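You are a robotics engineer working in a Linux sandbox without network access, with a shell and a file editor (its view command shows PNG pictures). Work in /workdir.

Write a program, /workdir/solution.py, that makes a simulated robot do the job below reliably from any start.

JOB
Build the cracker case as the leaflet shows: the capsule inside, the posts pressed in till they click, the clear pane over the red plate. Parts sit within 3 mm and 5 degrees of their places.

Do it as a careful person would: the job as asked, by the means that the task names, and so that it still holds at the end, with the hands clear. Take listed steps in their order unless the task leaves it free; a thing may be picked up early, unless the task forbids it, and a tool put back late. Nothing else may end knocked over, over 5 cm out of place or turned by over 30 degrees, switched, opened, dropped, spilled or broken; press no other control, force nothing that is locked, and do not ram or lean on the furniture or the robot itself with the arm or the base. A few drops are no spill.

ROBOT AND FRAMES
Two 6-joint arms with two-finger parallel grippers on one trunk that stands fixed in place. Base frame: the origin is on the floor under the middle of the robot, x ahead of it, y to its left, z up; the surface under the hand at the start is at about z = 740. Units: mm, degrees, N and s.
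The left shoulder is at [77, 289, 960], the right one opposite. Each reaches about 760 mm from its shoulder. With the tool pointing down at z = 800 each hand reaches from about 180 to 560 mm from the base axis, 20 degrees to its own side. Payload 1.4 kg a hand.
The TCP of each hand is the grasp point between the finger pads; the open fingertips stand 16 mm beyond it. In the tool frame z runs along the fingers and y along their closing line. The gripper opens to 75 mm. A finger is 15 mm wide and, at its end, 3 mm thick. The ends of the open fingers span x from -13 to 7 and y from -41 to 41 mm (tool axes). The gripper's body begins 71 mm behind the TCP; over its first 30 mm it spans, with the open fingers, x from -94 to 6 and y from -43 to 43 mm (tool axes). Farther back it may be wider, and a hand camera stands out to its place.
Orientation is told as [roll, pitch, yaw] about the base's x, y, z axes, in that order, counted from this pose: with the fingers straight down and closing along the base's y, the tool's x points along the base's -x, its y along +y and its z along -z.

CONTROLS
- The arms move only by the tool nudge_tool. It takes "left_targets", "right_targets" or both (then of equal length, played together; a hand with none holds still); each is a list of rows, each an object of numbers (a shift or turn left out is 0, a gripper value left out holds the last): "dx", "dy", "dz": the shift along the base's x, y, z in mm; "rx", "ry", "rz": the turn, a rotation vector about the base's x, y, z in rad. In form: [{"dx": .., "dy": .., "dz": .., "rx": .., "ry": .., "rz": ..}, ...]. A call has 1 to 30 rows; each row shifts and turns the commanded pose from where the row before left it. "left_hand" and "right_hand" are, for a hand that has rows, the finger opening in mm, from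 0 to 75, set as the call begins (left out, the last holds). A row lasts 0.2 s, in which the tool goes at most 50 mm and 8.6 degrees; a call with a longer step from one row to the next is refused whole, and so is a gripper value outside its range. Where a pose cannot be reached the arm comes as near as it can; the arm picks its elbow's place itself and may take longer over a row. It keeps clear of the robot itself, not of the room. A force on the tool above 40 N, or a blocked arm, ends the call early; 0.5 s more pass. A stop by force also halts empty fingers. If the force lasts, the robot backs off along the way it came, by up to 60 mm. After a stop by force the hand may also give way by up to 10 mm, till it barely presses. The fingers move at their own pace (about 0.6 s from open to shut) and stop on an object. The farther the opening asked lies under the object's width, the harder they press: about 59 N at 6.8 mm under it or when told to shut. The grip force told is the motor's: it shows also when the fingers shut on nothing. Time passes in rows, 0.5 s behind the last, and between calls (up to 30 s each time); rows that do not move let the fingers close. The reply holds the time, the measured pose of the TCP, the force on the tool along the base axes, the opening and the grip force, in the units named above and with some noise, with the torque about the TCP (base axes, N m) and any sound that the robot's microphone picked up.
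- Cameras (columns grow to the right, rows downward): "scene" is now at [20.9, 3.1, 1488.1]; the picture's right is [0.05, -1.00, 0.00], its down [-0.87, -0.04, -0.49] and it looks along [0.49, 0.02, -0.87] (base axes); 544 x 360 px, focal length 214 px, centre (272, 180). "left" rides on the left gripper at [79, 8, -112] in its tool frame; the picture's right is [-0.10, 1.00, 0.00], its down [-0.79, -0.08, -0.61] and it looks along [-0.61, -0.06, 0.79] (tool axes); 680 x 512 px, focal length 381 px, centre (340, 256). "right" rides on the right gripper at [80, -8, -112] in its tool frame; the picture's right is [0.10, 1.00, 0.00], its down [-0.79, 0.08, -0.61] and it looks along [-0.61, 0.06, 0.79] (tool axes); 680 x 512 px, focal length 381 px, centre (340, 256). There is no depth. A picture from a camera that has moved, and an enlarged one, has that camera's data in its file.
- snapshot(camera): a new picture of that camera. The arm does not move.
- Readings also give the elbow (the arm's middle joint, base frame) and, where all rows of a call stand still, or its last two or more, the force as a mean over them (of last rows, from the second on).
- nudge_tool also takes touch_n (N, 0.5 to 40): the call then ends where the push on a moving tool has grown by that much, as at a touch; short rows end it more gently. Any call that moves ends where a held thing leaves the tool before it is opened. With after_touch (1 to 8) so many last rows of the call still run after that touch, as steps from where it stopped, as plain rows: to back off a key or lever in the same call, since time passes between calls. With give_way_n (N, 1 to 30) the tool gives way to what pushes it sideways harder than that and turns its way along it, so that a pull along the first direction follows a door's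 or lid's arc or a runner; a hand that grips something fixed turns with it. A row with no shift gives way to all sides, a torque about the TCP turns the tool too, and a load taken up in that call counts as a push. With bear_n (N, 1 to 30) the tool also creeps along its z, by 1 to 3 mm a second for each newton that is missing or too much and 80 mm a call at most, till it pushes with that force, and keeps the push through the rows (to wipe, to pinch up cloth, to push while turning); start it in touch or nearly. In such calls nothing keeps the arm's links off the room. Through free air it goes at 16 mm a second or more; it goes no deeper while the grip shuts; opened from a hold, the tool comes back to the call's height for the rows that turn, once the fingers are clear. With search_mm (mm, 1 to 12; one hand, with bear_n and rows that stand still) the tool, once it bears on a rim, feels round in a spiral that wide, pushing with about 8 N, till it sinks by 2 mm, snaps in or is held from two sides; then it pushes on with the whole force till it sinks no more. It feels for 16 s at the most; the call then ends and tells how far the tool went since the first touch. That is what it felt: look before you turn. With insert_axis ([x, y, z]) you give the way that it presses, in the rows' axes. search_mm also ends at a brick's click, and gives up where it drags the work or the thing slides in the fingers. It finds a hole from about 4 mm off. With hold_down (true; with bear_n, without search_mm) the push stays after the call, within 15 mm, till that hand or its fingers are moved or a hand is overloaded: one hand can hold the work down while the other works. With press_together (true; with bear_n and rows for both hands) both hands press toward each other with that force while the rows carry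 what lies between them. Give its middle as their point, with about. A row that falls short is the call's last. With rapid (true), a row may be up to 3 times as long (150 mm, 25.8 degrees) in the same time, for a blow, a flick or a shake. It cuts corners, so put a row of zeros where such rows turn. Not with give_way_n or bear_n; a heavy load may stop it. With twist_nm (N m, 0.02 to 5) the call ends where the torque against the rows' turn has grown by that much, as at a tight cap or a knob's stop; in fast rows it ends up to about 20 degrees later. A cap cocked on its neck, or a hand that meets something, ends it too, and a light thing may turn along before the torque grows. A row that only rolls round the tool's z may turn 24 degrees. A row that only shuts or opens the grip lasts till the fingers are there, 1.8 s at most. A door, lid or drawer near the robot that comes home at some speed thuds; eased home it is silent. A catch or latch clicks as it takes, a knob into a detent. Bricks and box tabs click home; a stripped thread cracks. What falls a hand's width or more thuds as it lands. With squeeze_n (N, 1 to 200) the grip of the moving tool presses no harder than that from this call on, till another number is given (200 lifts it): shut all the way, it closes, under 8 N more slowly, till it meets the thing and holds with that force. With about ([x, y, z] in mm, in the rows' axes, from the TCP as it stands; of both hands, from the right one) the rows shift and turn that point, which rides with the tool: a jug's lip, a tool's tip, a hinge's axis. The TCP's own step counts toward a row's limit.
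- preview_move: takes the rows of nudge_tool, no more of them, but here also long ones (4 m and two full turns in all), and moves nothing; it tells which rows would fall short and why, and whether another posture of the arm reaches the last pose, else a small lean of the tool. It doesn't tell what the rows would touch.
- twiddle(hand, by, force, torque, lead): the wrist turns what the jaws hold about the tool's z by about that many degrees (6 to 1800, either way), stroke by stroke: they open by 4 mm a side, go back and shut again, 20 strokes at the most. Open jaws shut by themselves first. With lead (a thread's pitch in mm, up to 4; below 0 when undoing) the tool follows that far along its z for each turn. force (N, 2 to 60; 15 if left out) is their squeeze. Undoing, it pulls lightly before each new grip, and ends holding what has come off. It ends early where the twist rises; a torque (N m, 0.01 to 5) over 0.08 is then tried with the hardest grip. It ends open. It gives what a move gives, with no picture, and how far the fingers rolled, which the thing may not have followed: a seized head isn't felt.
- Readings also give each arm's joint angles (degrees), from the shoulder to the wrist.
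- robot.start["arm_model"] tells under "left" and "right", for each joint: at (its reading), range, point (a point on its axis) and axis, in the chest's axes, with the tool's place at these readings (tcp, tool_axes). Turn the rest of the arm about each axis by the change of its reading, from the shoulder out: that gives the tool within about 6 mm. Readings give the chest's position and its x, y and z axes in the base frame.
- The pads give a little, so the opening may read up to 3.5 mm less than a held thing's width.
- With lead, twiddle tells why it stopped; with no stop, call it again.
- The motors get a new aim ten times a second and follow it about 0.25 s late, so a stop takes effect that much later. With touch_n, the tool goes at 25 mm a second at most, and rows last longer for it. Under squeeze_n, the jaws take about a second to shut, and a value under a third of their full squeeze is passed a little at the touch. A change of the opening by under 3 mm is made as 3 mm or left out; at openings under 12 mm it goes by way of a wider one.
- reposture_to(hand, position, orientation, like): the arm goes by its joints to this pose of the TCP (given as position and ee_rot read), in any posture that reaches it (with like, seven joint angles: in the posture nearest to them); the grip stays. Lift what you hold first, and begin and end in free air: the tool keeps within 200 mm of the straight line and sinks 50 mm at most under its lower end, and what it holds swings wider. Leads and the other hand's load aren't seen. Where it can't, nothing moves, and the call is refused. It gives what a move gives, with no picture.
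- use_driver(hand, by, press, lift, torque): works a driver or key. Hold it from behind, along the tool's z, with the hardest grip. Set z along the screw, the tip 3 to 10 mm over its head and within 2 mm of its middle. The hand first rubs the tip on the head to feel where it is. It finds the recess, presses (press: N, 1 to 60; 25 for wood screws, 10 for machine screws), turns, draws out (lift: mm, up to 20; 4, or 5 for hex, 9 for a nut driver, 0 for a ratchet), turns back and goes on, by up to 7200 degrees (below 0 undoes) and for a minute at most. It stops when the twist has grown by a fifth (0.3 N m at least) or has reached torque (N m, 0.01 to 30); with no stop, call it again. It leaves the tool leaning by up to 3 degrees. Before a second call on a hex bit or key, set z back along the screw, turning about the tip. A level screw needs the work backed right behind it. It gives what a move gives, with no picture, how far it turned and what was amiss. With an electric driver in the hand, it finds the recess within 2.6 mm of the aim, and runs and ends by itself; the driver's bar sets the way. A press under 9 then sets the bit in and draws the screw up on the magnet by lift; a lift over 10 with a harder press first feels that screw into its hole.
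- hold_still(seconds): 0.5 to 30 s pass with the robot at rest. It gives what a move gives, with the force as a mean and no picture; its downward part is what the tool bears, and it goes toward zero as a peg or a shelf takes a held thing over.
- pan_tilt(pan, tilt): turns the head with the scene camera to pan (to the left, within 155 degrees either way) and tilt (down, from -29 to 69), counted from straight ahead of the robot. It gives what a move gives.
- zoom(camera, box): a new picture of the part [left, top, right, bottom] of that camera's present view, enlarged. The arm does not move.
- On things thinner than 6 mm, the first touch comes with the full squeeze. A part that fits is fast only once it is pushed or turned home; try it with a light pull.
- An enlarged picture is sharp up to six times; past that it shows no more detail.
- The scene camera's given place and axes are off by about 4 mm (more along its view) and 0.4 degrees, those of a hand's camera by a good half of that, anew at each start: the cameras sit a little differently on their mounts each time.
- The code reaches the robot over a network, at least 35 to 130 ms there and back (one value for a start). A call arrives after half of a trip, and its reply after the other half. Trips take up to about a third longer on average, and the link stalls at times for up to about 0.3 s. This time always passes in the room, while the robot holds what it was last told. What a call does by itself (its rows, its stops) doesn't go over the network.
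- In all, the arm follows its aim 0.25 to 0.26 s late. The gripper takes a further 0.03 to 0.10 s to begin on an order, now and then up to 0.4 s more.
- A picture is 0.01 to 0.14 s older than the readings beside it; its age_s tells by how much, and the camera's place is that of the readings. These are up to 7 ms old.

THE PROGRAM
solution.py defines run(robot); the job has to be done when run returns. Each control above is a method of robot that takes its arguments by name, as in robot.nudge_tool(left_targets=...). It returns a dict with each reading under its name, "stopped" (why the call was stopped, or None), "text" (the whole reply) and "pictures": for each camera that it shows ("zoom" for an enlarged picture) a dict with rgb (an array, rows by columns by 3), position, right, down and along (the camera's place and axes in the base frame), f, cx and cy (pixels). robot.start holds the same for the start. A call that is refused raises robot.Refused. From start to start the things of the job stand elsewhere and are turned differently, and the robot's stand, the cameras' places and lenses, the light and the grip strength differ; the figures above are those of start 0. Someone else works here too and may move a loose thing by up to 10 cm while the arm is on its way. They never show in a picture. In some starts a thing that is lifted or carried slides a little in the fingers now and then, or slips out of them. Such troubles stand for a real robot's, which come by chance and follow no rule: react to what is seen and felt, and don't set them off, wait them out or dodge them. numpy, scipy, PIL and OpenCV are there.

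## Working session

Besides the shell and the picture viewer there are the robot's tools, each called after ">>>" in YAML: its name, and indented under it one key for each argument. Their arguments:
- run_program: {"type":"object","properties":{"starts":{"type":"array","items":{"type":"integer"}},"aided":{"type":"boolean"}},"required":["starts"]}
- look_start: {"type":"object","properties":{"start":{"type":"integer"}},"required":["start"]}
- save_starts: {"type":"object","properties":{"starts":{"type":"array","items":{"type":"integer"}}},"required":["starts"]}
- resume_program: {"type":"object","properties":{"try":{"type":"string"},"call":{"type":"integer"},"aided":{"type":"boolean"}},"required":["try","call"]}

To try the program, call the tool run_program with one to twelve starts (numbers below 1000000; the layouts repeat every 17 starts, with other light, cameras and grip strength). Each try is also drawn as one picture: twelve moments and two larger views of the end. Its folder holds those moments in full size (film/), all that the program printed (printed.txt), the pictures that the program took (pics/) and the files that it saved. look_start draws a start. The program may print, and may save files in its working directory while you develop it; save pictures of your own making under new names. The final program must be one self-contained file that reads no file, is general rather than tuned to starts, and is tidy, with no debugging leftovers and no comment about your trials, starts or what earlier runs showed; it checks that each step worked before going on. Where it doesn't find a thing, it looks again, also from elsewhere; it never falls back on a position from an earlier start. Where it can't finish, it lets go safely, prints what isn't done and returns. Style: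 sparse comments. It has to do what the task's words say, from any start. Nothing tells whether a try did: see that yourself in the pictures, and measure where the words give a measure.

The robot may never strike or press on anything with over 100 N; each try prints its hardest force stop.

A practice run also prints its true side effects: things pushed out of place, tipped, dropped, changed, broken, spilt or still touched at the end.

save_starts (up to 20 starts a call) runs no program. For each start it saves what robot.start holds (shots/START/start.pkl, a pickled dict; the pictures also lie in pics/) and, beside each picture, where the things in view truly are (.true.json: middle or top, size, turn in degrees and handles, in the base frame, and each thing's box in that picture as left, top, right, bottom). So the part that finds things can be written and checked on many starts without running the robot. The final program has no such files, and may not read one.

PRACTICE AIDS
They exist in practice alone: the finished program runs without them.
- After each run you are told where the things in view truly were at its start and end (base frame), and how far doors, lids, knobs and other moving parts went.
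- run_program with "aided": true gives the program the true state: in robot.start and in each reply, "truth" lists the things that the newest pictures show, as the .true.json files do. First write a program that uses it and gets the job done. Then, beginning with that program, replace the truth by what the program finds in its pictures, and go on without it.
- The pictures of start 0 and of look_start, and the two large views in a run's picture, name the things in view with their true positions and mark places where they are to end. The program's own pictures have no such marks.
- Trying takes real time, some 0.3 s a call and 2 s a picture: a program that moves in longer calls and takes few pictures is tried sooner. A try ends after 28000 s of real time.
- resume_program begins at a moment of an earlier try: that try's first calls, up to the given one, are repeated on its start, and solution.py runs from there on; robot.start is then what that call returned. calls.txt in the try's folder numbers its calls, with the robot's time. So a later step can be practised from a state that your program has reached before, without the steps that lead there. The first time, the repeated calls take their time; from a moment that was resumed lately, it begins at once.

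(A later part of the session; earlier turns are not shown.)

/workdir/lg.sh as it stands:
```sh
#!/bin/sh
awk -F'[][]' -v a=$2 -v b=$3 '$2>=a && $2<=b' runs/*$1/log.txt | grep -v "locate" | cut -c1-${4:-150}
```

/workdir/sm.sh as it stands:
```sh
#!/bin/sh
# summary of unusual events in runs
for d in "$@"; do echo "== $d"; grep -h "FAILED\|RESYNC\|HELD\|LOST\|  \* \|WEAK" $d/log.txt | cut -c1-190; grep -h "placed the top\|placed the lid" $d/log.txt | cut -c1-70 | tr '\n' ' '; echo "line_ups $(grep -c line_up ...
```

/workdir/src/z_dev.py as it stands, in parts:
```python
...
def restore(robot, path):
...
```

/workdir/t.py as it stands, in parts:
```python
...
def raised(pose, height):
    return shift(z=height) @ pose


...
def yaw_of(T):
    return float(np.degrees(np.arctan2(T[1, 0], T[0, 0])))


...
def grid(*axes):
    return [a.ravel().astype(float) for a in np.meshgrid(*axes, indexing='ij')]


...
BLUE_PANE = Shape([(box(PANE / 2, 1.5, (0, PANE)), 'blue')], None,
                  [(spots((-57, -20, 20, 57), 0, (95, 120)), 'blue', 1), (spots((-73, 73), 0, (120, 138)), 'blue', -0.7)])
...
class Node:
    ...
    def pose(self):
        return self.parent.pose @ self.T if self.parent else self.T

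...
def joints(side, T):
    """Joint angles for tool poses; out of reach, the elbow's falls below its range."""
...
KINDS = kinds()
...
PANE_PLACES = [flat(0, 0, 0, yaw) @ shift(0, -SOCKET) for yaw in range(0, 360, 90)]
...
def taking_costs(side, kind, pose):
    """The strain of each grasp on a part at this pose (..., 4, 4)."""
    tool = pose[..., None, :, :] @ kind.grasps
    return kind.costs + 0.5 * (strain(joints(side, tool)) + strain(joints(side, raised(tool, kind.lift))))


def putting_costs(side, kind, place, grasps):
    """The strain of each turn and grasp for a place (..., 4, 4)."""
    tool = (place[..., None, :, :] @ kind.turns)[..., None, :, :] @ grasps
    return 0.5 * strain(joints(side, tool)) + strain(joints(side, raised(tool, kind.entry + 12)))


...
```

>>> run_program:
  starts: [109,110,111,112,113,114,115,116,117,118,125,142]

```text
start 109: the program ran to its end; ended at 518 s after 304 calls; force stops 0; side effects: none; picture: runs/028_start109/film.png
truly, at the start (base frame, mm): case plinth middle [456.0, -104.0, 755.0], turned 99.0 degrees; blue pane middle [514.0, -291.0, 814.0], turned -86.0 degrees; blue pane middle [379.0, -301.0, 814.0], turned -86.0 degrees; blue pane middle [469.0, -294.0, 814.0], turned -86.0 degrees; clear pane middle [424.0, -298.0, 814.0], turned -86.0 degrees; drying capsule middle [275.0, -128.0, 756.0], turned 166.0 degrees; top frame middle [315.0, 173.0, 750.0], turned -93.0 degrees; case lid middle [605.0, 178.0, 758.0], turned -98.0 degrees; slotted post middle [298.0, -264.0, 820.0], turned -103.0 degrees; slotted post middle [286.0, -315.0, 820.0], turned -103.0 degrees; slotted post middle [275.0, -366.0, 820.0], turned -103.0 degrees; slotted post middle [263.0, -417.0, 820.0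], turned -103.0 degrees; white cracker box left lid wing middle [285.0, -617.0, 741.0], turned to 0.0 degrees (shut 90.0, open 0.0); post holder middle [281.0, -340.0, 751.0], turned -103.0 degrees; white cracker box lid flap middle [395.0, -524.0, 741.0], turned to 0.0 degrees (shut 90.0, open 0.0); white cracker box left back ear middle [275.0, -721.0, 741.0], turned to 0.0 degrees (shut 90.0, open 0.0)
truly, at the end (base frame, mm): case plinth middle [287.0, -107.0, 755.0], turned 89.0 degrees; blue pane middle [217.0, -105.0, 828.0], turned 89.0 degrees; drying capsule middle [286.0, -107.0, 780.0], turned -129.0 degrees; top frame middle [287.0, -107.0, 892.0], turned -90.0 degrees; case lid middle [288.0, -106.0, 914.0], turned 180.0 degrees; slotted post middle [217.0, -36.0, 822.0], turned -90.0 degrees; slotted post middle [216.0, -176.0, 822.0], turned -91.0 degrees; post holder middle [280.0, -340.0, 751.0], turned -103.0 degrees; white cracker box left lid wing middle [285.0, -617.0, 741.0], turned to 0.0 degrees (shut 90.0, open 0.0); white cracker box lid flap middle [395.0, -524.0, 741.0], turned to 0.0 degrees (shut 90.0, open 0.0); white cracker box lid middle [395.0, -620.0, 741.0], turned to 0.0 degrees (shut 90.0, open 0.0); white cracker box left back ear middle [275.0, -721.0, 741.0], turned to 0.0 degrees (shut 90.0, open 0.0); pane holder middle [446.0, -296.0, 757.0], turned -86.0 degrees; white cracker box back wall middle [395.0, -721.0, 741.0], turned to -0.0 degrees (shut 90.0, open 0.0); white cracker box right lid wing middle [505.0, -617.0, 741.0], turned to 0.0 degrees (shut 90.0, open 0.0)
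truly, parts that move: white cracker box left lid wing turns from 90 (shut) to 0 (open) degrees: 0 at the start, 0 to 0 on the way, 0 at the end; white cracker box lid flap turns from 90 (shut) to 0 (open) degrees: 0 at the start, 0 to 0 on the way, 0 at the end; white cracker box left back ear turns from 90 (shut) to 0 (open) degrees: 0 at the start, 0 to 0 on the way, 0 at the end; white cracker box lid turns from 90 (shut) to 0 (open) degrees: 0 at the start, 0 to 0 on the way, 0 at the end; white cracker box back wall turns from 90 (shut) to 0 (open) degrees: -0 at the start, -0 to -0 on the way, -0 at the end; white cracker box right lid wing turns from 90 (shut) to 0 (open) degrees: 0 at the start, 0 to 0 on the way, 0 at the end
The cracker case is built.

start 110: the program ran to its end; ended at 543 s after 331 calls; force stops 0; side effects: none; picture: runs/028_start110/film.png
truly, at the start (base frame, mm): case plinth middle [457.0, -28.0, 755.0], turned 176.0 degrees; blue pane middle [624.0, -268.0, 814.0], turned -85.0 degrees; blue pane middle [489.0, -279.0, 814.0], turned -85.0 degrees; blue pane middle [579.0, -271.0, 814.0], turned -85.0 degrees; clear pane middle [534.0, -275.0, 814.0], turned -85.0 degrees; drying capsule middle [633.0, -53.0, 756.0], turned 40.0 degrees; top frame middle [387.0, 202.0, 750.0], turned -89.0 degrees; case lid middle [578.0, 255.0, 758.0], turned 90.0 degrees; slotted post middle [391.0, -252.0, 820.0], turned -106.0 degrees; slotted post middle [377.0, -302.0, 820.0], turned -106.0 degrees; slotted post middle [363.0, -352.0, 820.0], turned -106.0 degrees; slotted post middle [349.0, -402.0, 820.0], turned -106.0 degrees; white cracker box left lid wing middle [335.0, -567.0, 741.0], turned to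 0.0 degrees (shut 90.0, open 0.0); white cracker box left back ear middle [325.0, -671.0, 741.0], turned to 0.0 degrees (shut 90.0, open 0.0); post holder middle [370.0, -327.0, 751.0], turned -106.0 degrees; white cracker box lid flap middle [445.0, -474.0, 741.0], turned to 0.0 degrees (shut 90.0, open 0.0)
truly, at the end (base frame, mm): case plinth middle [334.0, -84.0, 755.0], turned 175.0 degrees; blue pane middle [264.0, -79.0, 828.0], turned -95.0 degrees; top frame middle [334.0, -85.0, 892.0], turned -95.0 degrees; case lid middle [334.0, -86.0, 914.0], turned -5.0 degrees; slotted post middle [271.0, -9.0, 822.0], turned -95.0 degrees; slotted post middle [258.0, -149.0, 822.0], turned -4.0 degrees; white cracker box left lid wing middle [335.0, -567.0, 741.0], turned to 0.0 degrees (shut 90.0, open 0.0); post holder middle [369.0, -327.0, 751.0], turned -106.0 degrees; white cracker box left back ear middle [325.0, -671.0, 741.0], turned to 0.0 degrees (shut 90.0, open 0.0); white cracker box lid flap middle [445.0, -474.0, 741.0], turned to 0.0 degrees (shut 90.0, open 0.0); white cracker box lid middle [445.0, -570.0, 741.0], turned to 0.0 degrees (shut 90.0, open 0.0); white cracker box back wall middle [445.0, -671.0, 741.0], turned to -0.0 degrees (shut 90.0, open 0.0); white cracker box left side middle [324.0, -777.0, 741.0], turned to 0.0 degrees (shut 90.0, open 0.0)
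truly, parts that move: white cracker box left lid wing turns from 90 (shut) to 0 (open) degrees: 0 at the start, 0 to 0 on the way, 0 at the end; white cracker box left back ear turns from 90 (shut) to 0 (open) degrees: 0 at the start, 0 to 0 on the way, 0 at the end; white cracker box lid flap turns from 90 (shut) to 0 (open) degrees: 0 at the start, 0 to 0 on the way, 0 at the end; white cracker box lid turns from 90 (shut) to 0 (open) degrees: 0 at the start, 0 to 0 on the way, 0 at the end; white cracker box right lid wing turns from 90 (shut) to 0 (open) degrees: 0 at the start, 0 to 0 on the way, 0 at the end; white cracker box back wall turns from 90 (shut) to 0 (open) degrees: -0 at the start, -0 to -0 on the way, -0 at the end; white cracker box left side turns from 90 (shut) to 0 (open) degrees: 0 at the start, 0 to 0 on the way, 0 at the end
The cracker case is built.

start 111: the program ran to its end; ended at 538 s after 322 calls; force stops 0; side effects: none; picture: runs/028_start111/film.png
truly, at the start (base frame, mm): case plinth middle [512.0, -98.0, 755.0], turned -79.0 degrees; blue pane middle [556.0, -399.0, 814.0], turned -111.0 degrees; blue pane middle [430.0, -350.0, 814.0], turned -111.0 degrees; blue pane middle [514.0, -382.0, 814.0], turned -111.0 degrees; clear pane middle [472.0, -366.0, 814.0], turned -111.0 degrees; drying capsule middle [576.0, 52.0, 756.0], turned -23.0 degrees; top frame middle [374.0, 124.0, 750.0], turned -83.0 degrees; case lid middle [654.0, 166.0, 758.0], turned -96.0 degrees; slotted post middle [321.0, -218.0, 820.0], turned -89.0 degrees; slotted post middle [322.0, -270.0, 820.0], turned -89.0 degrees; slotted post middle [323.0, -322.0, 820.0], turned -89.0 degrees; slotted post middle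 [325.0, -374.0, 820.0], turned -89.0 degrees; white cracker box left lid wing middle [335.0, -617.0, 741.0], turned to 0.0 degrees (shut 90.0, open 0.0); post holder middle [323.0, -296.0, 751.0], turned -89.0 degrees; white cracker box lid flap middle [445.0, -524.0, 741.0], turned to 0.0 degrees (shut 90.0, open 0.0); white cracker box left back ear middle [325.0, -721.0, 741.0], turned to 0.0 degrees (shut 90.0, open 0.0)
truly, at the end (base frame, mm): case plinth middle [360.0, -86.0, 755.0], turned -97.0 degrees; clear pane middle [290.0, -79.0, 828.0], turned -97.0 degrees; drying capsule middle [360.0, -86.0, 780.0], turned -51.0 degrees; top frame middle [361.0, -87.0, 892.0], turned -97.0 degrees; case lid middle [361.0, -87.0, 914.0], turned -97.0 degrees; slotted post middle [282.0, -147.0, 822.0], turned 173.0 degrees; slotted post middle [300.0, -8.0, 822.0], turned 83.0 degrees; post holder middle [322.0, -296.0, 751.0], turned -89.0 degrees; white cracker box left lid wing middle [335.0, -617.0, 741.0], turned to 0.0 degrees (shut 90.0, open 0.0); white cracker box lid flap middle [445.0, -524.0, 741.0], turned to 0.0 degrees (shut 90.0, open 0.0); pane holder middle [463.0, -365.0, 757.0], turned -111.0 degrees; white cracker box lid middle [445.0, -620.0, 741.0], turned to 0.0 degrees (shut 90.0, open 0.0); white cracker box left back ear middle [325.0, -721.0, 741.0], turned to 0.0 degrees (shut 90.0, open 0.0)
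truly, parts that move: white cracker box left lid wing turns from 90 (shut) to 0 (open) degrees: 0 at the start, 0 to 0 on the way, 0 at the end; white cracker box lid flap turns from 90 (shut) to 0 (open) degrees: 0 at the start, 0 to 0 on the way, 0 at the end; white cracker box left back ear turns from 90 (shut) to 0 (open) degrees: 0 at the start, 0 to 0 on the way, 0 at the end; white cracker box lid turns from 90 (shut) to 0 (open) degrees: 0 at the start, 0 to 0 on the way, 0 at the end; white cracker box right lid wing turns from 90 (shut) to 0 (open) degrees: 0 at the start, 0 to 0 on the way, 0 at the end
The cracker case is built.

start 112: the program ran to its end; ended at 536 s after 329 calls; force stops 0; side effects: none; picture: runs/028_start112/film.png
truly, at the start (base frame, mm): case plinth middle [548.0, -128.0, 755.0], turned -6.0 degrees; blue pane middle [622.0, -342.0, 814.0], turned -64.0 degrees; blue pane middle [501.0, -402.0, 814.0], turned -64.0 degrees; blue pane middle [582.0, -362.0, 814.0], turned -64.0 degrees; clear pane middle [542.0, -382.0, 814.0], turned -64.0 degrees; drying capsule middle [378.0, -81.0, 756.0], turned -67.0 degrees; top frame middle [435.0, 172.0, 750.0], turned -168.0 degrees; case lid middle [630.0, 95.0, 758.0], turned 156.0 degrees; slotted post middle [373.0, -261.0, 820.0], turned -88.0 degrees; slotted post middle [375.0, -313.0, 820.0], turned -88.0 degrees; slotted post middle [377.0, -365.0, 820.0], turned -88.0 degrees; slotted post middle [379.0, -417.0, 820.0], turned -88.0 degrees; post holder middle [376.0, -339.0, 751.0], turned -88.0 degrees; pane holder middle [562.0, -372.0, 757.0], turned -64.0 degrees; white cracker box lid flap middle [495.0, -524.0, 741.0], turned to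 0.0 degrees (shut 90.0, open 0.0); white cracker box left lid wing middle [385.0, -617.0, 741.0], turned to 0.0 degrees (shut 90.0, open 0.0)
truly, at the end (base frame, mm): case plinth middle [403.0, -102.0, 755.0], turned -7.0 degrees; blue pane middle [333.0, -93.0, 828.0], turned 83.0 degrees; drying capsule middle [403.0, -101.0, 780.0], turned -101.0 degrees; top frame middle [403.0, -101.0, 892.0], turned 173.0 degrees; case lid middle [403.0, -102.0, 914.0], turned 83.0 degrees; slotted post middle [342.0, -23.0, 822.0], turned -96.0 degrees; slotted post middle [326.0, -162.0, 822.0], turned -6.0 degrees; post holder middle [375.0, -339.0, 751.0], turned -88.0 degrees; white cracker box left lid wing middle [385.0, -617.0, 741.0], turned to 0.0 degrees (shut 90.0, open 0.0); white cracker box lid flap middle [495.0, -524.0, 741.0], turned to 0.0 degrees (shut 90.0, open 0.0); white cracker box left back ear middle [375.0, -721.0, 741.0], turned to 0.0 degrees (shut 90.0, open 0.0); pane holder middle [525.0, -389.0, 757.0], turned -59.0 degrees; white cracker box lid middle [495.0, -620.0, 741.0], turned to 0.0 degrees (shut 90.0, open 0.0)
truly, parts that move: white cracker box lid flap turns from 90 (shut) to 0 (open) degrees: 0 at the start, 0 to 0 on the way, 0 at the end; white cracker box left lid wing turns from 90 (shut) to 0 (open) degrees: 0 at the start, 0 to 0 on the way, 0 at the end; white cracker box lid turns from 90 (shut) to 0 (open) degrees: 0 at the start, 0 to 0 on the way, 0 at the end; white cracker box left back ear turns from 90 (shut) to 0 (open) degrees: 0 at the start, 0 to 0 on the way, 0 at the end; white cracker box right lid wing turns from 90 (shut) to 0 (open) degrees: 0 at the start, 0 to 0 on the way, 0 at the end
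The cracker case is built.

start 113: the program ran to its end; ended at 547 s after 296 calls; force stops 0; side effects: none; picture: runs/028_start113/film.png
truly, at the start (base frame, mm): case plinth middle [351.0, 48.0, 755.0], turned -166.0 degrees; blue pane middle [543.0, -225.0, 814.0], turned -104.0 degrees; blue pane middle [411.0, -193.0, 814.0], turned -104.0 degrees; blue pane middle [499.0, -214.0, 814.0], turned -104.0 degrees; clear pane middle [455.0, -204.0, 814.0], turned -104.0 degrees; drying capsule middle [550.0, -36.0, 756.0], turned -137.0 degrees; top frame middle [388.0, 282.0, 750.0], turned -93.0 degrees; case lid middle [581.0, 298.0, 758.0], turned -74.0 degrees; slotted post middle [299.0, -116.0, 820.0], turned -89.0 degrees; slotted post middle [300.0, -168.0, 820.0], turned -89.0 degrees; slotted post middle [301.0, -220.0, 820.0], turned -89.0 degrees; slotted post middle [302.0, -272.0, 820.0], turned -89.0 degrees; white cracker box left lid wing middle [285.0, -517.0, 741.0], turned to 0.0 degrees (shut 90.0, open 0.0); white cracker box lid flap middle [395.0, -424.0, 741.0], turned to 0.0 degrees (shut 90.0, open 0.0); white cracker box lid middle [395.0, -520.0, 741.0], turned to 0.0 degrees (shut 90.0, open 0.0); white cracker box left back ear middle [275.0, -621.0, 741.0], turned to 0.0 degrees (shut 90.0, open 0.0)
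truly, at the end (base frame, mm): case plinth middle [283.0, 20.0, 755.0], turned -174.0 degrees; blue pane middle [214.0, 11.0, 828.0], turned -84.0 degrees; top frame middle [283.0, 19.0, 892.0], turned -174.0 degrees; case lid middle [284.0, 19.0, 914.0], turned -174.0 degrees; slotted post middle [221.0, -58.0, 822.0], turned -173.0 degrees; slotted post middle [206.0, 81.0, 822.0], turned -174.0 degrees; white cracker box left lid wing middle [285.0, -517.0, 741.0], turned to 0.0 degrees (shut 90.0, open 0.0); white cracker box left back ear middle [275.0, -621.0, 741.0], turned to 0.0 degrees (shut 90.0, open 0.0); white cracker box lid flap middle [395.0, -424.0, 741.0], turned to 0.0 degrees (shut 90.0, open 0.0); white cracker box lid middle [395.0, -520.0, 741.0], turned to 0.0 degrees (shut 90.0, open 0.0); white cracker box back wall middle [395.0, -621.0, 741.0], turned to -0.0 degrees (shut 90.0, open 0.0); white cracker box left side middle [274.0, -727.0, 741.0], turned to 0.0 degrees (shut 90.0, open 0.0); post holder middle [300.0, -194.0, 751.0], turned -89.0 degrees; white cracker box right lid wing middle [505.0, -517.0, 741.0], turned to 0.0 degrees (shut 90.0, open 0.0); white cracker box middle [395.0, -727.0, 741.0], turned 0.0 degrees; white cracker box right back ear middle [515.0, -621.0, 741.0], turned to 0.0 degrees (shut 90.0, open 0.0)
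truly, parts that move: white cracker box left lid wing turns from 90 (shut) to 0 (open) degrees: 0 at the start, 0 to 0 on the way, 0 at the end; white cracker box lid flap turns from 90 (shut) to 0 (open) degrees: 0 at the start, 0 to 0 on the way, 0 at the end; white cracker box lid turns from 90 (shut) to 0 (open) degrees: 0 at the start, 0 to 0 on the way, 0 at the end; white cracker box left back ear turns from 90 (shut) to 0 (open) degrees: 0 at the start, 0 to 0 on the way, 0 at the end; white cracker box right lid wing turns from 90 (shut) to 0 (open) degrees: 0 at the start, 0 to 0 on the way, 0 at the end; white cracker box back wall turns from 90 (shut) to 0 (open) degrees: -0 at the start, -0 to -0 on the way, -0 at the end; white cracker box left side turns from 90 (shut) to 0 (open) degrees: 0 at the start, 0 to 0 on the way, 0 at the end; white cracker box right back ear turns from 90 (shut) to 0 (open) degrees: 0 at the start, 0 to 0 on the way, 0 at the end
The cracker case is built.

start 114: the program ran to its end; ended at 584 s after 340 calls; force stops 0; side effects: none; picture: runs/028_start114/film.png
truly, at the start (base frame, mm): case plinth middle [544.0, -53.0, 755.0], turned 83.0 degrees; blue pane middle [592.0, -329.0, 814.0], turned -90.0 degrees; blue pane middle [457.0, -328.0, 814.0], turned -90.0 degrees; blue pane middle [547.0, -329.0, 814.0], turned -90.0 degrees; clear pane middle [502.0, -329.0, 814.0], turned -90.0 degrees; drying capsule middle [365.0, -122.0, 756.0], turned 170.0 degrees; top frame middle [432.0, 231.0, 750.0], turned -179.0 degrees; case lid middle [722.0, 264.0, 758.0], turned -88.0 degrees; slotted post middle [353.0, -206.0, 820.0], turned -79.0 degrees; slotted post middle [363.0, -257.0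, 820.0], turned -79.0 degrees; slotted post middle [373.0, -308.0, 820.0], turned -79.0 degrees; slotted post middle [382.0, -359.0, 820.0], turned -79.0 degrees; white cracker box left lid wing middle [385.0, -567.0, 741.0], turned to 0.0 degrees (shut 90.0, open 0.0); white cracker box left back ear middle [375.0, -671.0, 741.0], turned to 0.0 degrees (shut 90.0, open 0.0); post holder middle [368.0, -282.0, 751.0], turned -79.0 degrees; white cracker box lid flap middle [495.0, -474.0, 741.0], turned to 0.0 degrees (shut 90.0, open 0.0)
truly, at the end (base frame, mm): case plinth middle [405.0, -66.0, 755.0], turned 83.0 degrees; blue pane middle [335.0, -57.0, 828.0], turned 83.0 degrees; top frame middle [405.0, -66.0, 892.0], turned 173.0 degrees; case lid middle [405.0, -65.0, 914.0], turned -97.0 degrees; slotted post middle [326.0, -127.0, 822.0], turned 173.0 degrees; slotted post middle [344.0, 12.0, 822.0], turned -97.0 degrees; white cracker box left lid wing middle [385.0, -567.0, 741.0], turned to 0.0 degrees (shut 90.0, open 0.0); post holder middle [367.0, -283.0, 751.0], turned -79.0 degrees; white cracker box left back ear middle [375.0, -671.0, 741.0], turned to 0.0 degrees (shut 90.0, open 0.0); white cracker box lid flap middle [495.0, -474.0, 741.0], turned to 0.0 degrees (shut 90.0, open 0.0); white cracker box lid middle [495.0, -570.0, 741.0], turned to 0.0 degrees (shut 90.0, open 0.0); pane holder middle [516.0, -330.0, 757.0], turned -72.0 degrees; white cracker box left side middle [374.0, -777.0, 741.0], turned to 0.0 degrees (shut 90.0, open 0.0); white cracker box back wall middle [495.0, -671.0, 741.0], turned to -0.0 degrees (shut 90.0, open 0.0)
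truly, parts that move: white cracker box left lid wing turns from 90 (shut) to 0 (open) degrees: 0 at the start, 0 to 0 on the way, 0 at the end; white cracker box left back ear turns from 90 (shut) to 0 (open) degrees: 0 at the start, 0 to 0 on the way, 0 at the end; white cracker box lid flap turns from 90 (shut) to 0 (open) degrees: 0 at the start, 0 to 0 on the way, 0 at the end; white cracker box lid turns from 90 (shut) to 0 (open) degrees: 0 at the start, 0 to 0 on the way, 0 at the end; white cracker box right lid wing turns from 90 (shut) to 0 (open) degrees: 0 at the start, 0 to 0 on the way, 0 at the end; white cracker box left side turns from 90 (shut) to 0 (open) degrees: 0 at the start, 0 to 0 on the way, 0 at the end; white cracker box back wall turns from 90 (shut) to 0 (open) degrees: -0 at the start, -0 to -0 on the way, -0 at the end
The cracker case is built.

start 115: the program ran to its end; ended at 549 s after 339 calls; force stops 0; side effects: none; picture: runs/028_start115/film.png
truly, at the start (base frame, mm): case plinth middle [449.0, 88.0, 755.0], turned -85.0 degrees; blue pane middle [625.0, -153.0, 814.0], turned -99.0 degrees; blue pane middle [492.0, -131.0, 814.0], turned -99.0 degrees; blue pane middle [581.0, -145.0, 814.0], turned -99.0 degrees; clear pane middle [536.0, -138.0, 814.0], turned -99.0 degrees; drying capsule middle [592.0, 151.0, 756.0], turned 26.0 degrees; top frame middle [377.0, 294.0, 750.0], turned -87.0 degrees; case lid middle [571.0, 278.0, 758.0], turned 2.0 degrees; slotted post middle [384.0, -58.0, 820.0], turned -81.0 degrees; slotted post middle [392.0, -110.0, 820.0], turned -81.0 degrees; slotted post middle [401.0, -161.0, 820.0], turned -81.0 degrees; slotted post middle [409.0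, -212.0, 820.0], turned -81.0 degrees; white cracker box left lid wing middle [335.0, -417.0, 741.0], turned to 0.0 degrees (shut 90.0, open 0.0); white cracker box left back ear middle [325.0, -521.0, 741.0], turned to 0.0 degrees (shut 90.0, open 0.0); white cracker box lid middle [445.0, -420.0, 741.0], turned to 0.0 degrees (shut 90.0, open 0.0); white cracker box back wall middle [445.0, -521.0, 741.0], turned to -0.0 degrees (shut 90.0, open 0.0)
truly, at the end (base frame, mm): case plinth middle [339.0, 77.0, 755.0], turned -86.0 degrees; clear pane middle [270.0, 72.0, 828.0], turned -86.0 degrees; drying capsule middle [341.0, 77.0, 780.0], turned -44.0 degrees; top frame middle [341.0, 77.0, 892.0], turned -176.0 degrees; case lid middle [341.0, 76.0, 914.0], turned 4.0 degrees; slotted post middle [265.0, 141.0, 822.0], turned -86.0 degrees; slotted post middle [276.0, 2.0, 822.0], turned 95.0 degrees; white cracker box left back ear middle [325.0, -521.0, 741.0], turned to 0.0 degrees (shut 90.0, open 0.0); white cracker box left lid wing middle [335.0, -417.0, 741.0], turned to 0.0 degrees (shut 90.0, open 0.0); white cracker box left side middle [324.0, -627.0, 741.0], turned to 0.0 degrees (shut 90.0, open 0.0); white cracker box lid middle [445.0, -420.0, 741.0], turned to 0.0 degrees (shut 90.0, open 0.0); white cracker box back wall middle [445.0, -521.0, 741.0], turned to -0.0 degrees (shut 90.0, open 0.0); white cracker box lid flap middle [445.0, -324.0, 741.0], turned to 0.0 degrees (shut 90.0, open 0.0); white cracker box middle [445.0, -627.0, 741.0], turned 0.0 degrees; white cracker box left front ear middle [324.0, -734.0, 741.0], turned to -0.0 degrees (shut 90.0, open 0.0)
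truly, parts that move: white cracker box left lid wing turns from 90 (shut) to 0 (open) degrees: 0 at the start, 0 to 0 on the way, 0 at the end; white cracker box left back ear turns from 90 (shut) to 0 (open) degrees: 0 at the start, 0 to 0 on the way, 0 at the end; white cracker box lid turns from 90 (shut) to 0 (open) degrees: 0 at the start, 0 to 0 on the way, 0 at the end; white cracker box back wall turns from 90 (shut) to 0 (open) degrees: -0 at the start, -0 to -0 on the way, -0 at the end; white cracker box left side turns from 90 (shut) to 0 (open) degrees: 0 at the start, 0 to 0 on the way, 0 at the end; white cracker box lid flap turns from 90 (shut) to 0 (open) degrees: 0 at the start, 0 to 0 on the way, 0 at the end; white cracker box right lid wing turns from 90 (shut) to 0 (open) degrees: 0 at the start, 0 to 0 on the way, 0 at the end; white cracker box left front ear turns from 90 (shut) to 0 (open) degrees: -0 at the start, -0 to -0 on the way, -0 at the end
The cracker case is built.

start 116: the program ran to its end; ended at 563 s after 351 calls; force stops 0; side effects: none; picture: runs/028_start116/film.png
truly, at the start (base frame, mm): case plinth middle [475.0, -39.0, 755.0], turned -89.0 degrees; blue pane middle [598.0, -260.0, 814.0], turned -81.0 degrees; blue pane middle [465.0, -280.0, 814.0], turned -81.0 degrees; blue pane middle [554.0, -267.0, 814.0], turned -81.0 degrees; clear pane middle [509.0, -273.0, 814.0], turned -81.0 degrees; drying capsule middle [320.0, -75.0, 756.0], turned 8.0 degrees; top frame middle [398.0, 204.0, 750.0], turned -82.0 degrees; case lid middle [617.0, 165.0, 758.0], turned -148.0 degrees; slotted post middle [363.0, -216.0, 820.0], turned -96.0 degrees; slotted post middle [358.0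, -268.0, 820.0], turned -96.0 degrees; slotted post middle [352.0, -320.0, 820.0], turned -96.0 degrees; slotted post middle [347.0, -371.0, 820.0], turned -96.0 degrees; post holder middle [355.0, -294.0, 751.0], turned -96.0 degrees; pane holder middle [532.0, -270.0, 757.0], turned -81.0 degrees; white cracker box lid flap middle [445.0, -474.0, 741.0], turned to 0.0 degrees (shut 90.0, open 0.0); white cracker box left lid wing middle [335.0, -567.0, 741.0], turned to 0.0 degrees (shut 90.0, open 0.0)
truly, at the end (base frame, mm): case plinth middle [343.0, -77.0, 755.0], turned -94.0 degrees; clear pane middle [274.0, -73.0, 828.0], turned 86.0 degrees; top frame middle [344.0, -76.0, 892.0], turned -94.0 degrees; case lid middle [344.0, -76.0, 914.0], turned 176.0 degrees; slotted post middle [278.0, -3.0, 822.0], turned -93.0 degrees; slotted post middle [269.0, -142.0, 822.0], turned 177.0 degrees; white cracker box left lid wing middle [335.0, -567.0, 741.0], turned to 0.0 degrees (shut 90.0, open 0.0); post holder middle [355.0, -294.0, 751.0], turned -96.0 degrees; white cracker box lid flap middle [445.0, -474.0, 741.0], turned to 0.0 degrees (shut 90.0, open 0.0); white cracker box left back ear middle [325.0, -671.0, 741.0], turned to 0.0 degrees (shut 90.0, open 0.0); white cracker box lid middle [445.0, -570.0, 741.0], turned to 0.0 degrees (shut 90.0, open 0.0); white cracker box back wall middle [445.0, -671.0, 741.0], turned to -0.0 degrees (shut 90.0, open 0.0); pane holder middle [498.0, -269.0, 757.0], turned -62.0 degrees; white cracker box left side middle [324.0, -777.0, 741.0], turned to 0.0 degrees (shut 90.0, open 0.0)
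truly, parts that move: white cracker box lid flap turns from 90 (shut) to 0 (open) degrees: 0 at the start, 0 to 0 on the way, 0 at the end; white cracker box left lid wing turns from 90 (shut) to 0 (open) degrees: 0 at the start, 0 to 0 on the way, 0 at the end; white cracker box lid turns from 90 (shut) to 0 (open) degrees: 0 at the start, 0 to 0 on the way, 0 at the end; white cracker box left back ear turns from 90 (shut) to 0 (open) degrees: 0 at the start, 0 to 0 on the way, 0 at the end; white cracker box right lid wing turns from 90 (shut) to 0 (open) degrees: 0 at the start, 0 to 0 on the way, 0 at the end; white cracker box back wall turns from 90 (shut) to 0 (open) degrees: -0 at the start, -0 to -0 on the way, -0 at the end; white cracker box left side turns from 90 (shut) to 0 (open) degrees: 0 at the start, 0 to 0 on the way, 0 at the end
Mishap: the fingers did not close on the plinth
The cracker case is built.

start 117: the simulator could not run this start; take another

start 118: the program ran to its end; ended at 532 s after 318 calls; force stops 0; side effects: none; picture: runs/028_start118/film.png
truly, at the start (base frame, mm): case plinth middle [452.0, 83.0, 755.0], turned 103.0 degrees; blue pane middle [534.0, -123.0, 814.0], turned -86.0 degrees; blue pane middle [400.0, -134.0, 814.0], turned -86.0 degrees; blue pane middle [490.0, -127.0, 814.0], turned -86.0 degrees; clear pane middle [445.0, -130.0, 814.0], turned -86.0 degrees; drying capsule middle [280.0, 135.0, 756.0], turned -162.0 degrees; top frame middle [321.0, 319.0, 750.0], turned -97.0 degrees; case lid middle [504.0, 379.0, 758.0], turned -175.0 degrees; slotted post middle [295.0, -86.0, 820.0], turned -104.0 degrees; slotted post middle [282.0, -136.0, 820.0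], turned -104.0 degrees; slotted post middle [270.0, -187.0, 820.0], turned -104.0 degrees; slotted post middle [257.0, -237.0, 820.0], turned -104.0 degrees; white cracker box left lid wing middle [285.0, -417.0, 741.0], turned to 0.0 degrees (shut 90.0, open 0.0); white cracker box left back ear middle [275.0, -521.0, 741.0], turned to 0.0 degrees (shut 90.0, open 0.0); white cracker box lid middle [395.0, -420.0, 741.0], turned to 0.0 degrees (shut 90.0, open 0.0); white cracker box back wall middle [395.0, -521.0, 741.0], turned to -0.0 degrees (shut 90.0, open 0.0)
truly, at the end (base frame, mm): case plinth middle [302.0, 56.0, 755.0], turned 85.0 degrees; blue pane middle [232.0, 63.0, 828.0], turned -95.0 degrees; drying capsule middle [301.0, 57.0, 780.0], turned 144.0 degrees; top frame middle [301.0, 57.0, 892.0], turned -95.0 degrees; case lid middle [302.0, 57.0, 914.0], turned 85.0 degrees; slotted post middle [225.0, -8.0, 822.0], turned -95.0 degrees; slotted post middle [237.0, 132.0, 822.0], turned -4.0 degrees; white cracker box left back ear middle [275.0, -521.0, 741.0], turned to 0.0 degrees (shut 90.0, open 0.0); white cracker box left lid wing middle [285.0, -417.0, 741.0], turned to 0.0 degrees (shut 90.0, open 0.0); white cracker box left side middle [274.0, -627.0, 741.0], turned to 0.0 degrees (shut 90.0, open 0.0); white cracker box back wall middle [395.0, -521.0, 741.0], turned to -0.0 degrees (shut 90.0, open 0.0); white cracker box lid middle [395.0, -420.0, 741.0], turned to 0.0 degrees (shut 90.0, open 0.0); white cracker box lid flap middle [395.0, -324.0, 741.0], turned to 0.0 degrees (shut 90.0, open 0.0); white cracker box middle [395.0, -627.0, 741.0], turned 0.0 degrees; white cracker box left front ear middle [274.0, -734.0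, 741.0], turned to -0.0 degrees (shut 90.0, open 0.0); white cracker box right lid wing middle [505.0, -417.0, 741.0], turned to 0.0 degrees (shut 90.0, open 0.0)
truly, parts that move: white cracker box left lid wing turns from 90 (shut) to 0 (open) degrees: 0 at the start, 0 to 0 on the way, 0 at the end; white cracker box left back ear turns from 90 (shut) to 0 (open) degrees: 0 at the start, 0 to 0 on the way, 0 at the end; white cracker box lid turns from 90 (shut) to 0 (open) degrees: 0 at the start, 0 to 0 on the way, 0 at the end; white cracker box back wall turns from 90 (shut) to 0 (open) degrees: -0 at the start, -0 to -0 on the way, -0 at the end; white cracker box left side turns from 90 (shut) to 0 (open) degrees: 0 at the start, 0 to 0 on the way, 0 at the end; white cracker box lid flap turns from 90 (shut) to 0 (open) degrees: 0 at the start, 0 to 0 on the way, 0 at the end; white cracker box left front ear turns from 90 (shut) to 0 (open) degrees: -0 at the start, -0 to -0 on the way, -0 at the end; white cracker box right lid wing turns from 90 (shut) to 0 (open) degrees: 0 at the start, 0 to 0 on the way, 0 at the end
The cracker case is built.

start 125: the program ran to its end; ended at 445 s after 293 calls; force stops 0; side effects: none; picture: runs/028_start125/film.png
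truly, at the start (base frame, mm): case plinth middle [435.0, 135.0, 755.0], turned 177.0 degrees; blue pane middle [580.0, -180.0, 814.0], turned -101.0 degrees; blue pane middle [448.0, -154.0, 814.0], turned -101.0 degrees; blue pane middle [536.0, -171.0, 814.0], turned -101.0 degrees; clear pane middle [492.0, -163.0, 814.0], turned -101.0 degrees; drying capsule middle [553.0, -37.0, 756.0], turned -91.0 degrees; top frame middle [382.0, 351.0, 750.0], turned -97.0 degrees; case lid middle [560.0, 411.0, 758.0], turned 174.0 degrees; slotted post middle [325.0, -7.0, 820.0], turned -82.0 degrees; slotted post middle [332.0, -58.0, 820.0], turned -82.0 degrees; slotted post middle [339.0, -110.0, 820.0], turned -82.0 degrees; slotted post middle [346.0, -161.0, 820.0], turned -82.0 degrees; white cracker box left lid wing middle [335.0, -417.0, 741.0], turned to 0.0 degrees (shut 90.0, open 0.0); white cracker box left back ear middle [325.0, -521.0, 741.0], turned to 0.0 degrees (shut 90.0, open 0.0); white cracker box lid middle [445.0, -420.0, 741.0], turned to 0.0 degrees (shut 90.0, open 0.0); white cracker box back wall middle [445.0, -521.0, 741.0], turned to -0.0 degrees (shut 90.0, open 0.0)
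truly, at the end (base frame, mm): case plinth middle [344.0, 141.0, 755.0], turned -165.0 degrees; blue pane middle [362.0, 73.0, 828.0], turned -165.0 degrees; blue pane middle [412.0, 159.0, 828.0], turned -75.0 degrees; blue pane middle [276.0, 122.0, 828.0], turned -75.0 degrees; clear pane middle [467.0, -153.0, 814.0], turned -106.0 degrees; drying capsule middle [343.0, 140.0, 780.0], turned -39.0 degrees; top frame middle [382.0, 351.0, 750.0], turned -97.0 degrees; case lid middle [560.0, 411.0, 758.0], turned 174.0 degrees; slotted post middle [258.0, 189.0, 822.0], turned 15.0 degrees; slotted post middle [430.0, 91.0, 822.0], turned 15.0 degrees; slotted post middle [393.0, 226.0, 822.0], turned 16.0 degrees; slotted post middle [295.0, 54.0, 822.0], turned -74.0 degrees; white cracker box left back ear middle [325.0, -521.0, 741.0], turned to 0.0 degrees (shut 90.0, open 0.0); white cracker box left lid wing middle [335.0, -417.0, 741.0], turned to 0.0 degrees (shut 90.0, open 0.0); white cracker box left side middle [324.0, -627.0, 741.0], turned to 0.0 degrees (shut 90.0, open 0.0); white cracker box back wall middle [445.0, -521.0, 741.0], turned to -0.0 degrees (shut 90.0, open 0.0)
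truly, parts that move: white cracker box left lid wing turns from 90 (shut) to 0 (open) degrees: 0 at the start, 0 to 0 on the way, 0 at the end; white cracker box left back ear turns from 90 (shut) to 0 (open) degrees: 0 at the start, 0 to 0 on the way, 0 at the end; white cracker box lid turns from 90 (shut) to 0 (open) degrees: 0 at the start, 0 to 0 on the way, 0 at the end; white cracker box back wall turns from 90 (shut) to 0 (open) degrees: -0 at the start, -0 to -0 on the way, -0 at the end; white cracker box left side turns from 90 (shut) to 0 (open) degrees: 0 at the start, 0 to 0 on the way, 0 at the end; white cracker box lid flap turns from 90 (shut) to 0 (open) degrees: 0 at the start, 0 to 0 on the way, 0 at the end; white cracker box right lid wing turns from 90 (shut) to 0 (open) degrees: 0 at the start, 0 to 0 on the way, 0 at the end
Mishap: the clear pane is out of reach
Mishap: the clear pane is out of reach
Mishap: the clear pane is out of reach
Mishap: the clear pane is out of reach
Mishap: the clear pane is out of reach
Not done: the clear pane, the top frame, the lid

start 142: the program ran to its end; ended at 561 s after 345 calls; force stops 0; side effects: none; picture: runs/028_start142/film.png
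truly, at the start (base frame, mm): case plinth middle [435.0, 135.0, 755.0], turned 177.0 degrees; blue pane middle [580.0, -180.0, 814.0], turned -101.0 degrees; blue pane middle [448.0, -153.0, 814.0], turned -101.0 degrees; blue pane middle [536.0, -171.0, 814.0], turned -101.0 degrees; clear pane middle [492.0, -162.0, 814.0], turned -101.0 degrees; drying capsule middle [553.0, -36.0, 756.0], turned -91.0 degrees; top frame middle [382.0, 351.0, 750.0], turned -96.0 degrees; case lid middle [559.0, 411.0, 758.0], turned 174.0 degrees; slotted post middle [325.0, -7.0, 820.0], turned -82.0 degrees; slotted post middle [332.0, -58.0, 820.0], turned -82.0 degrees; slotted post middle [339.0, -110.0, 820.0], turned -82.0 degrees; slotted post middle [346.0, -161.0, 820.0], turned -82.0 degrees; white cracker box left lid wing middle [335.0, -417.0, 741.0], turned to 0.0 degrees (shut 90.0, open 0.0); white cracker box left back ear middle [325.0, -521.0, 741.0], turned to 0.0 degrees (shut 90.0, open 0.0); white cracker box lid middle [445.0, -420.0, 741.0], turned to 0.0 degrees (shut 90.0, open 0.0); white cracker box back wall middle [445.0, -521.0, 741.0], turned to -0.0 degrees (shut 90.0, open 0.0)
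truly, at the end (base frame, mm): case plinth middle [344.0, 137.0, 755.0], turned -164.0 degrees; blue pane middle [277.0, 118.0, 828.0], turned -74.0 degrees; top frame middle [344.0, 136.0, 892.0], turned -74.0 degrees; case lid middle [344.0, 136.0, 914.0], turned 106.0 degrees; slotted post middle [257.0, 185.0, 822.0], turned -74.0 degrees; slotted post middle [296.0, 50.0, 822.0], turned -164.0 degrees; white cracker box left back ear middle [325.0, -521.0, 741.0], turned to 0.0 degrees (shut 90.0, open 0.0); white cracker box left lid wing middle [335.0, -417.0, 741.0], turned to 0.0 degrees (shut 90.0, open 0.0); white cracker box left side middle [325.0, -627.0, 741.0], turned to 0.0 degrees (shut 90.0, open 0.0); white cracker box back wall middle [445.0, -521.0, 741.0], turned to -0.0 degrees (shut 90.0, open 0.0); white cracker box lid middle [445.0, -420.0, 741.0], turned to 0.0 degrees (shut 90.0, open 0.0); white cracker box left front ear middle [325.0, -734.0, 741.0], turned to -0.0 degrees (shut 90.0, open 0.0); white cracker box lid flap middle [445.0, -324.0, 741.0], turned to 0.0 degrees (shut 90.0, open 0.0); white cracker box middle [445.0, -627.0, 741.0], turned 0.0 degrees
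truly, parts that move: white cracker box left lid wing turns from 90 (shut) to 0 (open) degrees: 0 at the start, 0 to 0 on the way, 0 at the end; white cracker box left back ear turns from 90 (shut) to 0 (open) degrees: 0 at the start, 0 to 0 on the way, 0 at the end; white cracker box lid turns from 90 (shut) to 0 (open) degrees: 0 at the start, 0 to 0 on the way, 0 at the end; white cracker box back wall turns from 90 (shut) to 0 (open) degrees: -0 at the start, -0 to -0 on the way, -0 at the end; white cracker box left side turns from 90 (shut) to 0 (open) degrees: 0 at the start, 0 to 0 on the way, 0 at the end; white cracker box lid flap turns from 90 (shut) to 0 (open) degrees: 0 at the start, 0 to 0 on the way, 0 at the end; white cracker box right lid wing turns from 90 (shut) to 0 (open) degrees: 0 at the start, 0 to 0 on the way, 0 at the end; white cracker box left front ear turns from 90 (shut) to 0 (open) degrees: -0 at the start, -0 to -0 on the way, -0 at the end
The cracker case is built.
```

```bash
cd /workdir; ./sm.sh runs/028_* | cut -c1-175 | sed -E 's/\[[0-9]+\] placed the top frame.*line_ups/line_ups/' | paste -sd' ' | sed 's/== runs/\n/g'; grep -h "choose\|take\|rack" runs/028_start125/log.txt | tail -22 | cut -c1-150; ./lg.sh 028_start116 26 38 | grep -v "fit"; grep -h "choose" runs/028_*/log.txt | grep -v "(0, \|, 0)\|, [123])" | awk '{print $3}' | tr -d '[]' | sort -n | tail -12 | tr '\n' ' '
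```

```text
/028_start109 line_ups 20 entered 7 ends 20 press 4 
/028_start110 [244] WEAK the clear pane 0.4068299513318552 [244] WEAK the clear pane 0.4071409166382732 line_ups 22 entered 7 ends 20 press 4 
/028_start111 line_ups 19 entered 7 ends 20 press 4 
/028_start112 [129] WEAK a blue pane 0.4707871856367169 line_ups 23 entered 7 ends 20 press 4 
/028_start113 line_ups 17 entered 7 ends 20 press 4 
/028_start114 [305] RESYNC left [-0.1  1.4 -1.7  0.  -0.3 -0.1] [ 0.1 -0.4 -0.6 -0.1 -0.4  0.2] line_ups 26 entered 7 ends 21 press 4 
/028_start115 [245] RESYNC right [-0.2  1.5 -2.2  0.8  0.3  0.5] [-0.  -0.4 -0.2 -0.2 -0.2  0.2] line_ups 27 entered 7 ends 20 press 4 
/028_start116 [37] FAILED place_plinth the fingers did not close on the plinth line_ups 22 entered 7 ends 20 press 4 
/028_start118 line_ups 23 entered 7 ends 20 press 4 
/028_start125 [137] WEAK the pane holder 0.4981141442282473 [139] WEAK a blue pane 0.4389606535507282 [139] WEAK a blue pane 0.41997481261870023 [251] FAILED set_pane the clear pane is out of reach [262] FAILED set_pane the clear pane is out of reach [271] FAILED set_pane the clear pane is out of reach [280] FAILED set_pane the clear pane is out of reach [289] FAILED set_pane the clear pane is out of reach line_ups 15 entered 5 ends 15 press 4 
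/028_start142 [251] WEAK the clear pane 0.39320173897498273 [259] RESYNC left [  0.7   0.4   7.1  -0.2 -12.7  -7.3] [-0.2 -0.4 -0.  -0.3  0.   0.1] line_ups 26 entered 7 ends 21 press 4
[49] take a post left tilt 20 [  0.   0. 118.] place [-70.  70.   0.   0.   0.  -0.]
[68] choose [0.6 1.  1.2 0.4 0.5 0.6 0.2 0.2 0.3] (0, 1, 2) 2
[68] take a post left tilt 12 [  0.   0. 118.] place [ 70. -70.   0.   0.   0.  -0.]
[89] choose [0.5 1.  0.4 0.5] (0, 1) 1
[89] take a post left tilt 20 [  0.   0. 118.] place [-70. -70.   0.   0.   0.  -0.]
[106] choose [0.3] (0,) 0
[106] take a post right tilt 20 [  0.   0. 118.] place [ 70.  70.   0.  -0.  -0. -90.]
[126] rack [  0.  -28.5   0.    0.    0.   -5. ]
[126] rack grasp right 1.3501642005248458 -22.280363304900817 16.0
[137] rack off goal [-1.   2.2 -1.   0.6 -0.1  0. ]
[137] == checkpoint draw_rack sim 222 real 331
[137] choose [ 2.4  2.3  3.6  2.6  2.6 40.   2.4  2.3 40. ] (2, 0, 1) 2
[137] take a blue pane right tilt 40 [  0.   0. 115.] place [ 0. 70.  0.  0.  0. -0.]
[174] choose [ 2.4  3.6  2.6 40. ] (1, 0) 1
[174] take a blue pane right tilt 40 [  0.   0. 115.] place [70. -0.  0.  0.  0. 90.]
[211] choose [3.6] (0,) 0
[211] take a blue pane left tilt 48 [  0.   0. 115.] place [-70.   0.   0.   0.   0.  90.]
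[251] choose [40.] (0,) 0
[262] choose [40.] (0,) 0
[271] choose [40.] (0,) 0
[280] choose [40.] (0,) 0
[289] choose [40.] (0,) 0
[29] placed the capsule [ 0.2 -0.1 -0.5 -1.7  0.9 -0. ]
[29] == checkpoint set_capsule sim 46 real 65
[29] plinth [479.3 -37.7 764.5] -88.53800116493376 -> [340.  -65.7 764.5] -88.53800116493377
[29] ring right 1.3084472469453436 0.0
[35] at grasp [-0.7 -0.1 -1.4  0.3  0.  -0.4]
[37] width 43.9
[37] FAILED place_plinth the fingers did not close on the plinth
3.1 3.2 3.4 3.6 4.4 6.2 7. 40. 40. 40. 40. 40. 
```

```bash
cd /workdir; cat > off.py <<'E'
def say(*a): print(*a)
class Dummy: 
    Refused=Exception
j=restore(Dummy(),'runs/028_start125/ck_137_draw_rack.pkl')
print(j.plinth.at,yaw_of(j.plinth.pose),j.rack.at,yaw_of(j.rack.pose),j.edge)
kind=KINDS[BLUE_PANE]
yaw, tilt, x = grid((0, 180), range(-24, 60, 8), (0, -14, -28))
for side in (1,-1):
    print('side',side)
    for p in j.panes:
        t=taking_costs(side,kind,p.pose); k=t.argmin()
        print(' take',p.at,'%.1f'%t[k],'tilts',sorted(set(tilt[np.isfinite(t)].astype(int).tolist())))
    for pl in PANE_PLACES:
        P=j.plinth.pose@pl
        t=putting_costs(side,kind,P,kind.grasps).min(0); k=t.argmin()
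        tool=(P@kind.turns)[:,None]@kind.grasps
        c=putting_costs(side,kind,P,kind.grasps); a=c[:,k].argmin()
        print(' put',P[:3,3],'%.1f'%t[k],'tilts',sorted(set(tilt[np.isfinite(t)].astype(int).tolist())),joints(side,tool[a,k]),joints(side,raised(tool[a,k],152)))
E
cat src/[a-h]_*.py src/z_dev.py off.py > t.py; python3 t.py
```

```text
[347.6 150.1 765.1] -164.95438662302396 [ 491.8 -152.6  739.3] -106.27884691773352 252.0
side 1
 take [ 427.2 -134.3  747.8] 2.9 tilts [-24, 40, 48, 56]
 take [ 470.4 -146.3  749.1] inf tilts []
 take [ 513.1 -159.8  750. ] inf tilts []
 take [ 556.7 -172.5  749.5] inf tilts []
 put [329.4 217.7 765.4] 0.2 tilts [8, 16, 24, 32, 40, 48, 56] [-27.4 -12.7 144.5  16.4  25.9  34.8] [-27.4 -18.6 113.1  53.8  25.9  34.8]
 put [280.  131.9 764.9] 0.2 tilts [8, 16, 24, 32, 40, 48, 56] [-26.2 -12.  143.5  19.7 -28.6 -41.3] [-26.2 -17.8 112.1  56.9 -28.6 -41.3]
 put [365.8  82.5 764.7] 0.1 tilts [16, 24, 32, 40, 48, 56] [-48.6  12.  122.4  19.5  42.   53.3] [-48.6   4.4  95.1  54.4  42.   53.3]
 put [415.2 168.3 765.2] 0.2 tilts [-24, -16, 16, 24, 32, 40, 48, 56] [ -4.2  14.  123.3  16.9 -51.2 -58.3] [ -4.2   4.8  97.6  51.7 -51.2 -58.3]
side -1
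 take [ 427.2 -134.3  747.8] 0.2 tilts [-16, -8, 0, 8, 16, 24, 32, 40, 48, 56]
 take [ 470.4 -146.3  749.1] 0.4 tilts [-8, 0, 8, 16, 24, 32, 40, 48, 56]
 take [ 513.1 -159.8  750. ] 0.5 tilts [-24, -16, 0, 8, 16, 24, 32, 40, 48, 56]
 take [ 556.7 -172.5  749.5] 1.2 tilts [-24, -16, -8, 16, 24, 32, 40, 48, 56]
 put [329.4 217.7 765.4] 1.7 tilts [56] [ 74.5  46.5  74.1  22.1 -45.5 -43.5] [ 74.5  47.4  37.5  57.9 -45.5 -43.5]
 put [280.  131.9 764.9] 0.0 tilts [32, 40, 48, 56] [ 52.2  27.3 107.7   2.8  41.5  36.3] [52.2 18.7 83.8 35.3 41.5 36.3]
 put [365.8  82.5 764.7] 0.0 tilts [24, 32, 40, 48, 56] [ 60.8  26.4 110.1  -2.7 -36.4 -30. ] [ 60.8  17.   86.8  30.  -36.4 -30. ]
 put [415.2 168.3 765.2] inf tilts [] [ 60.2  75.2 -65.7 100.  -16.5  42.3] [ 60.2  63.2 -92.1 112.  -16.5  42.3]
```

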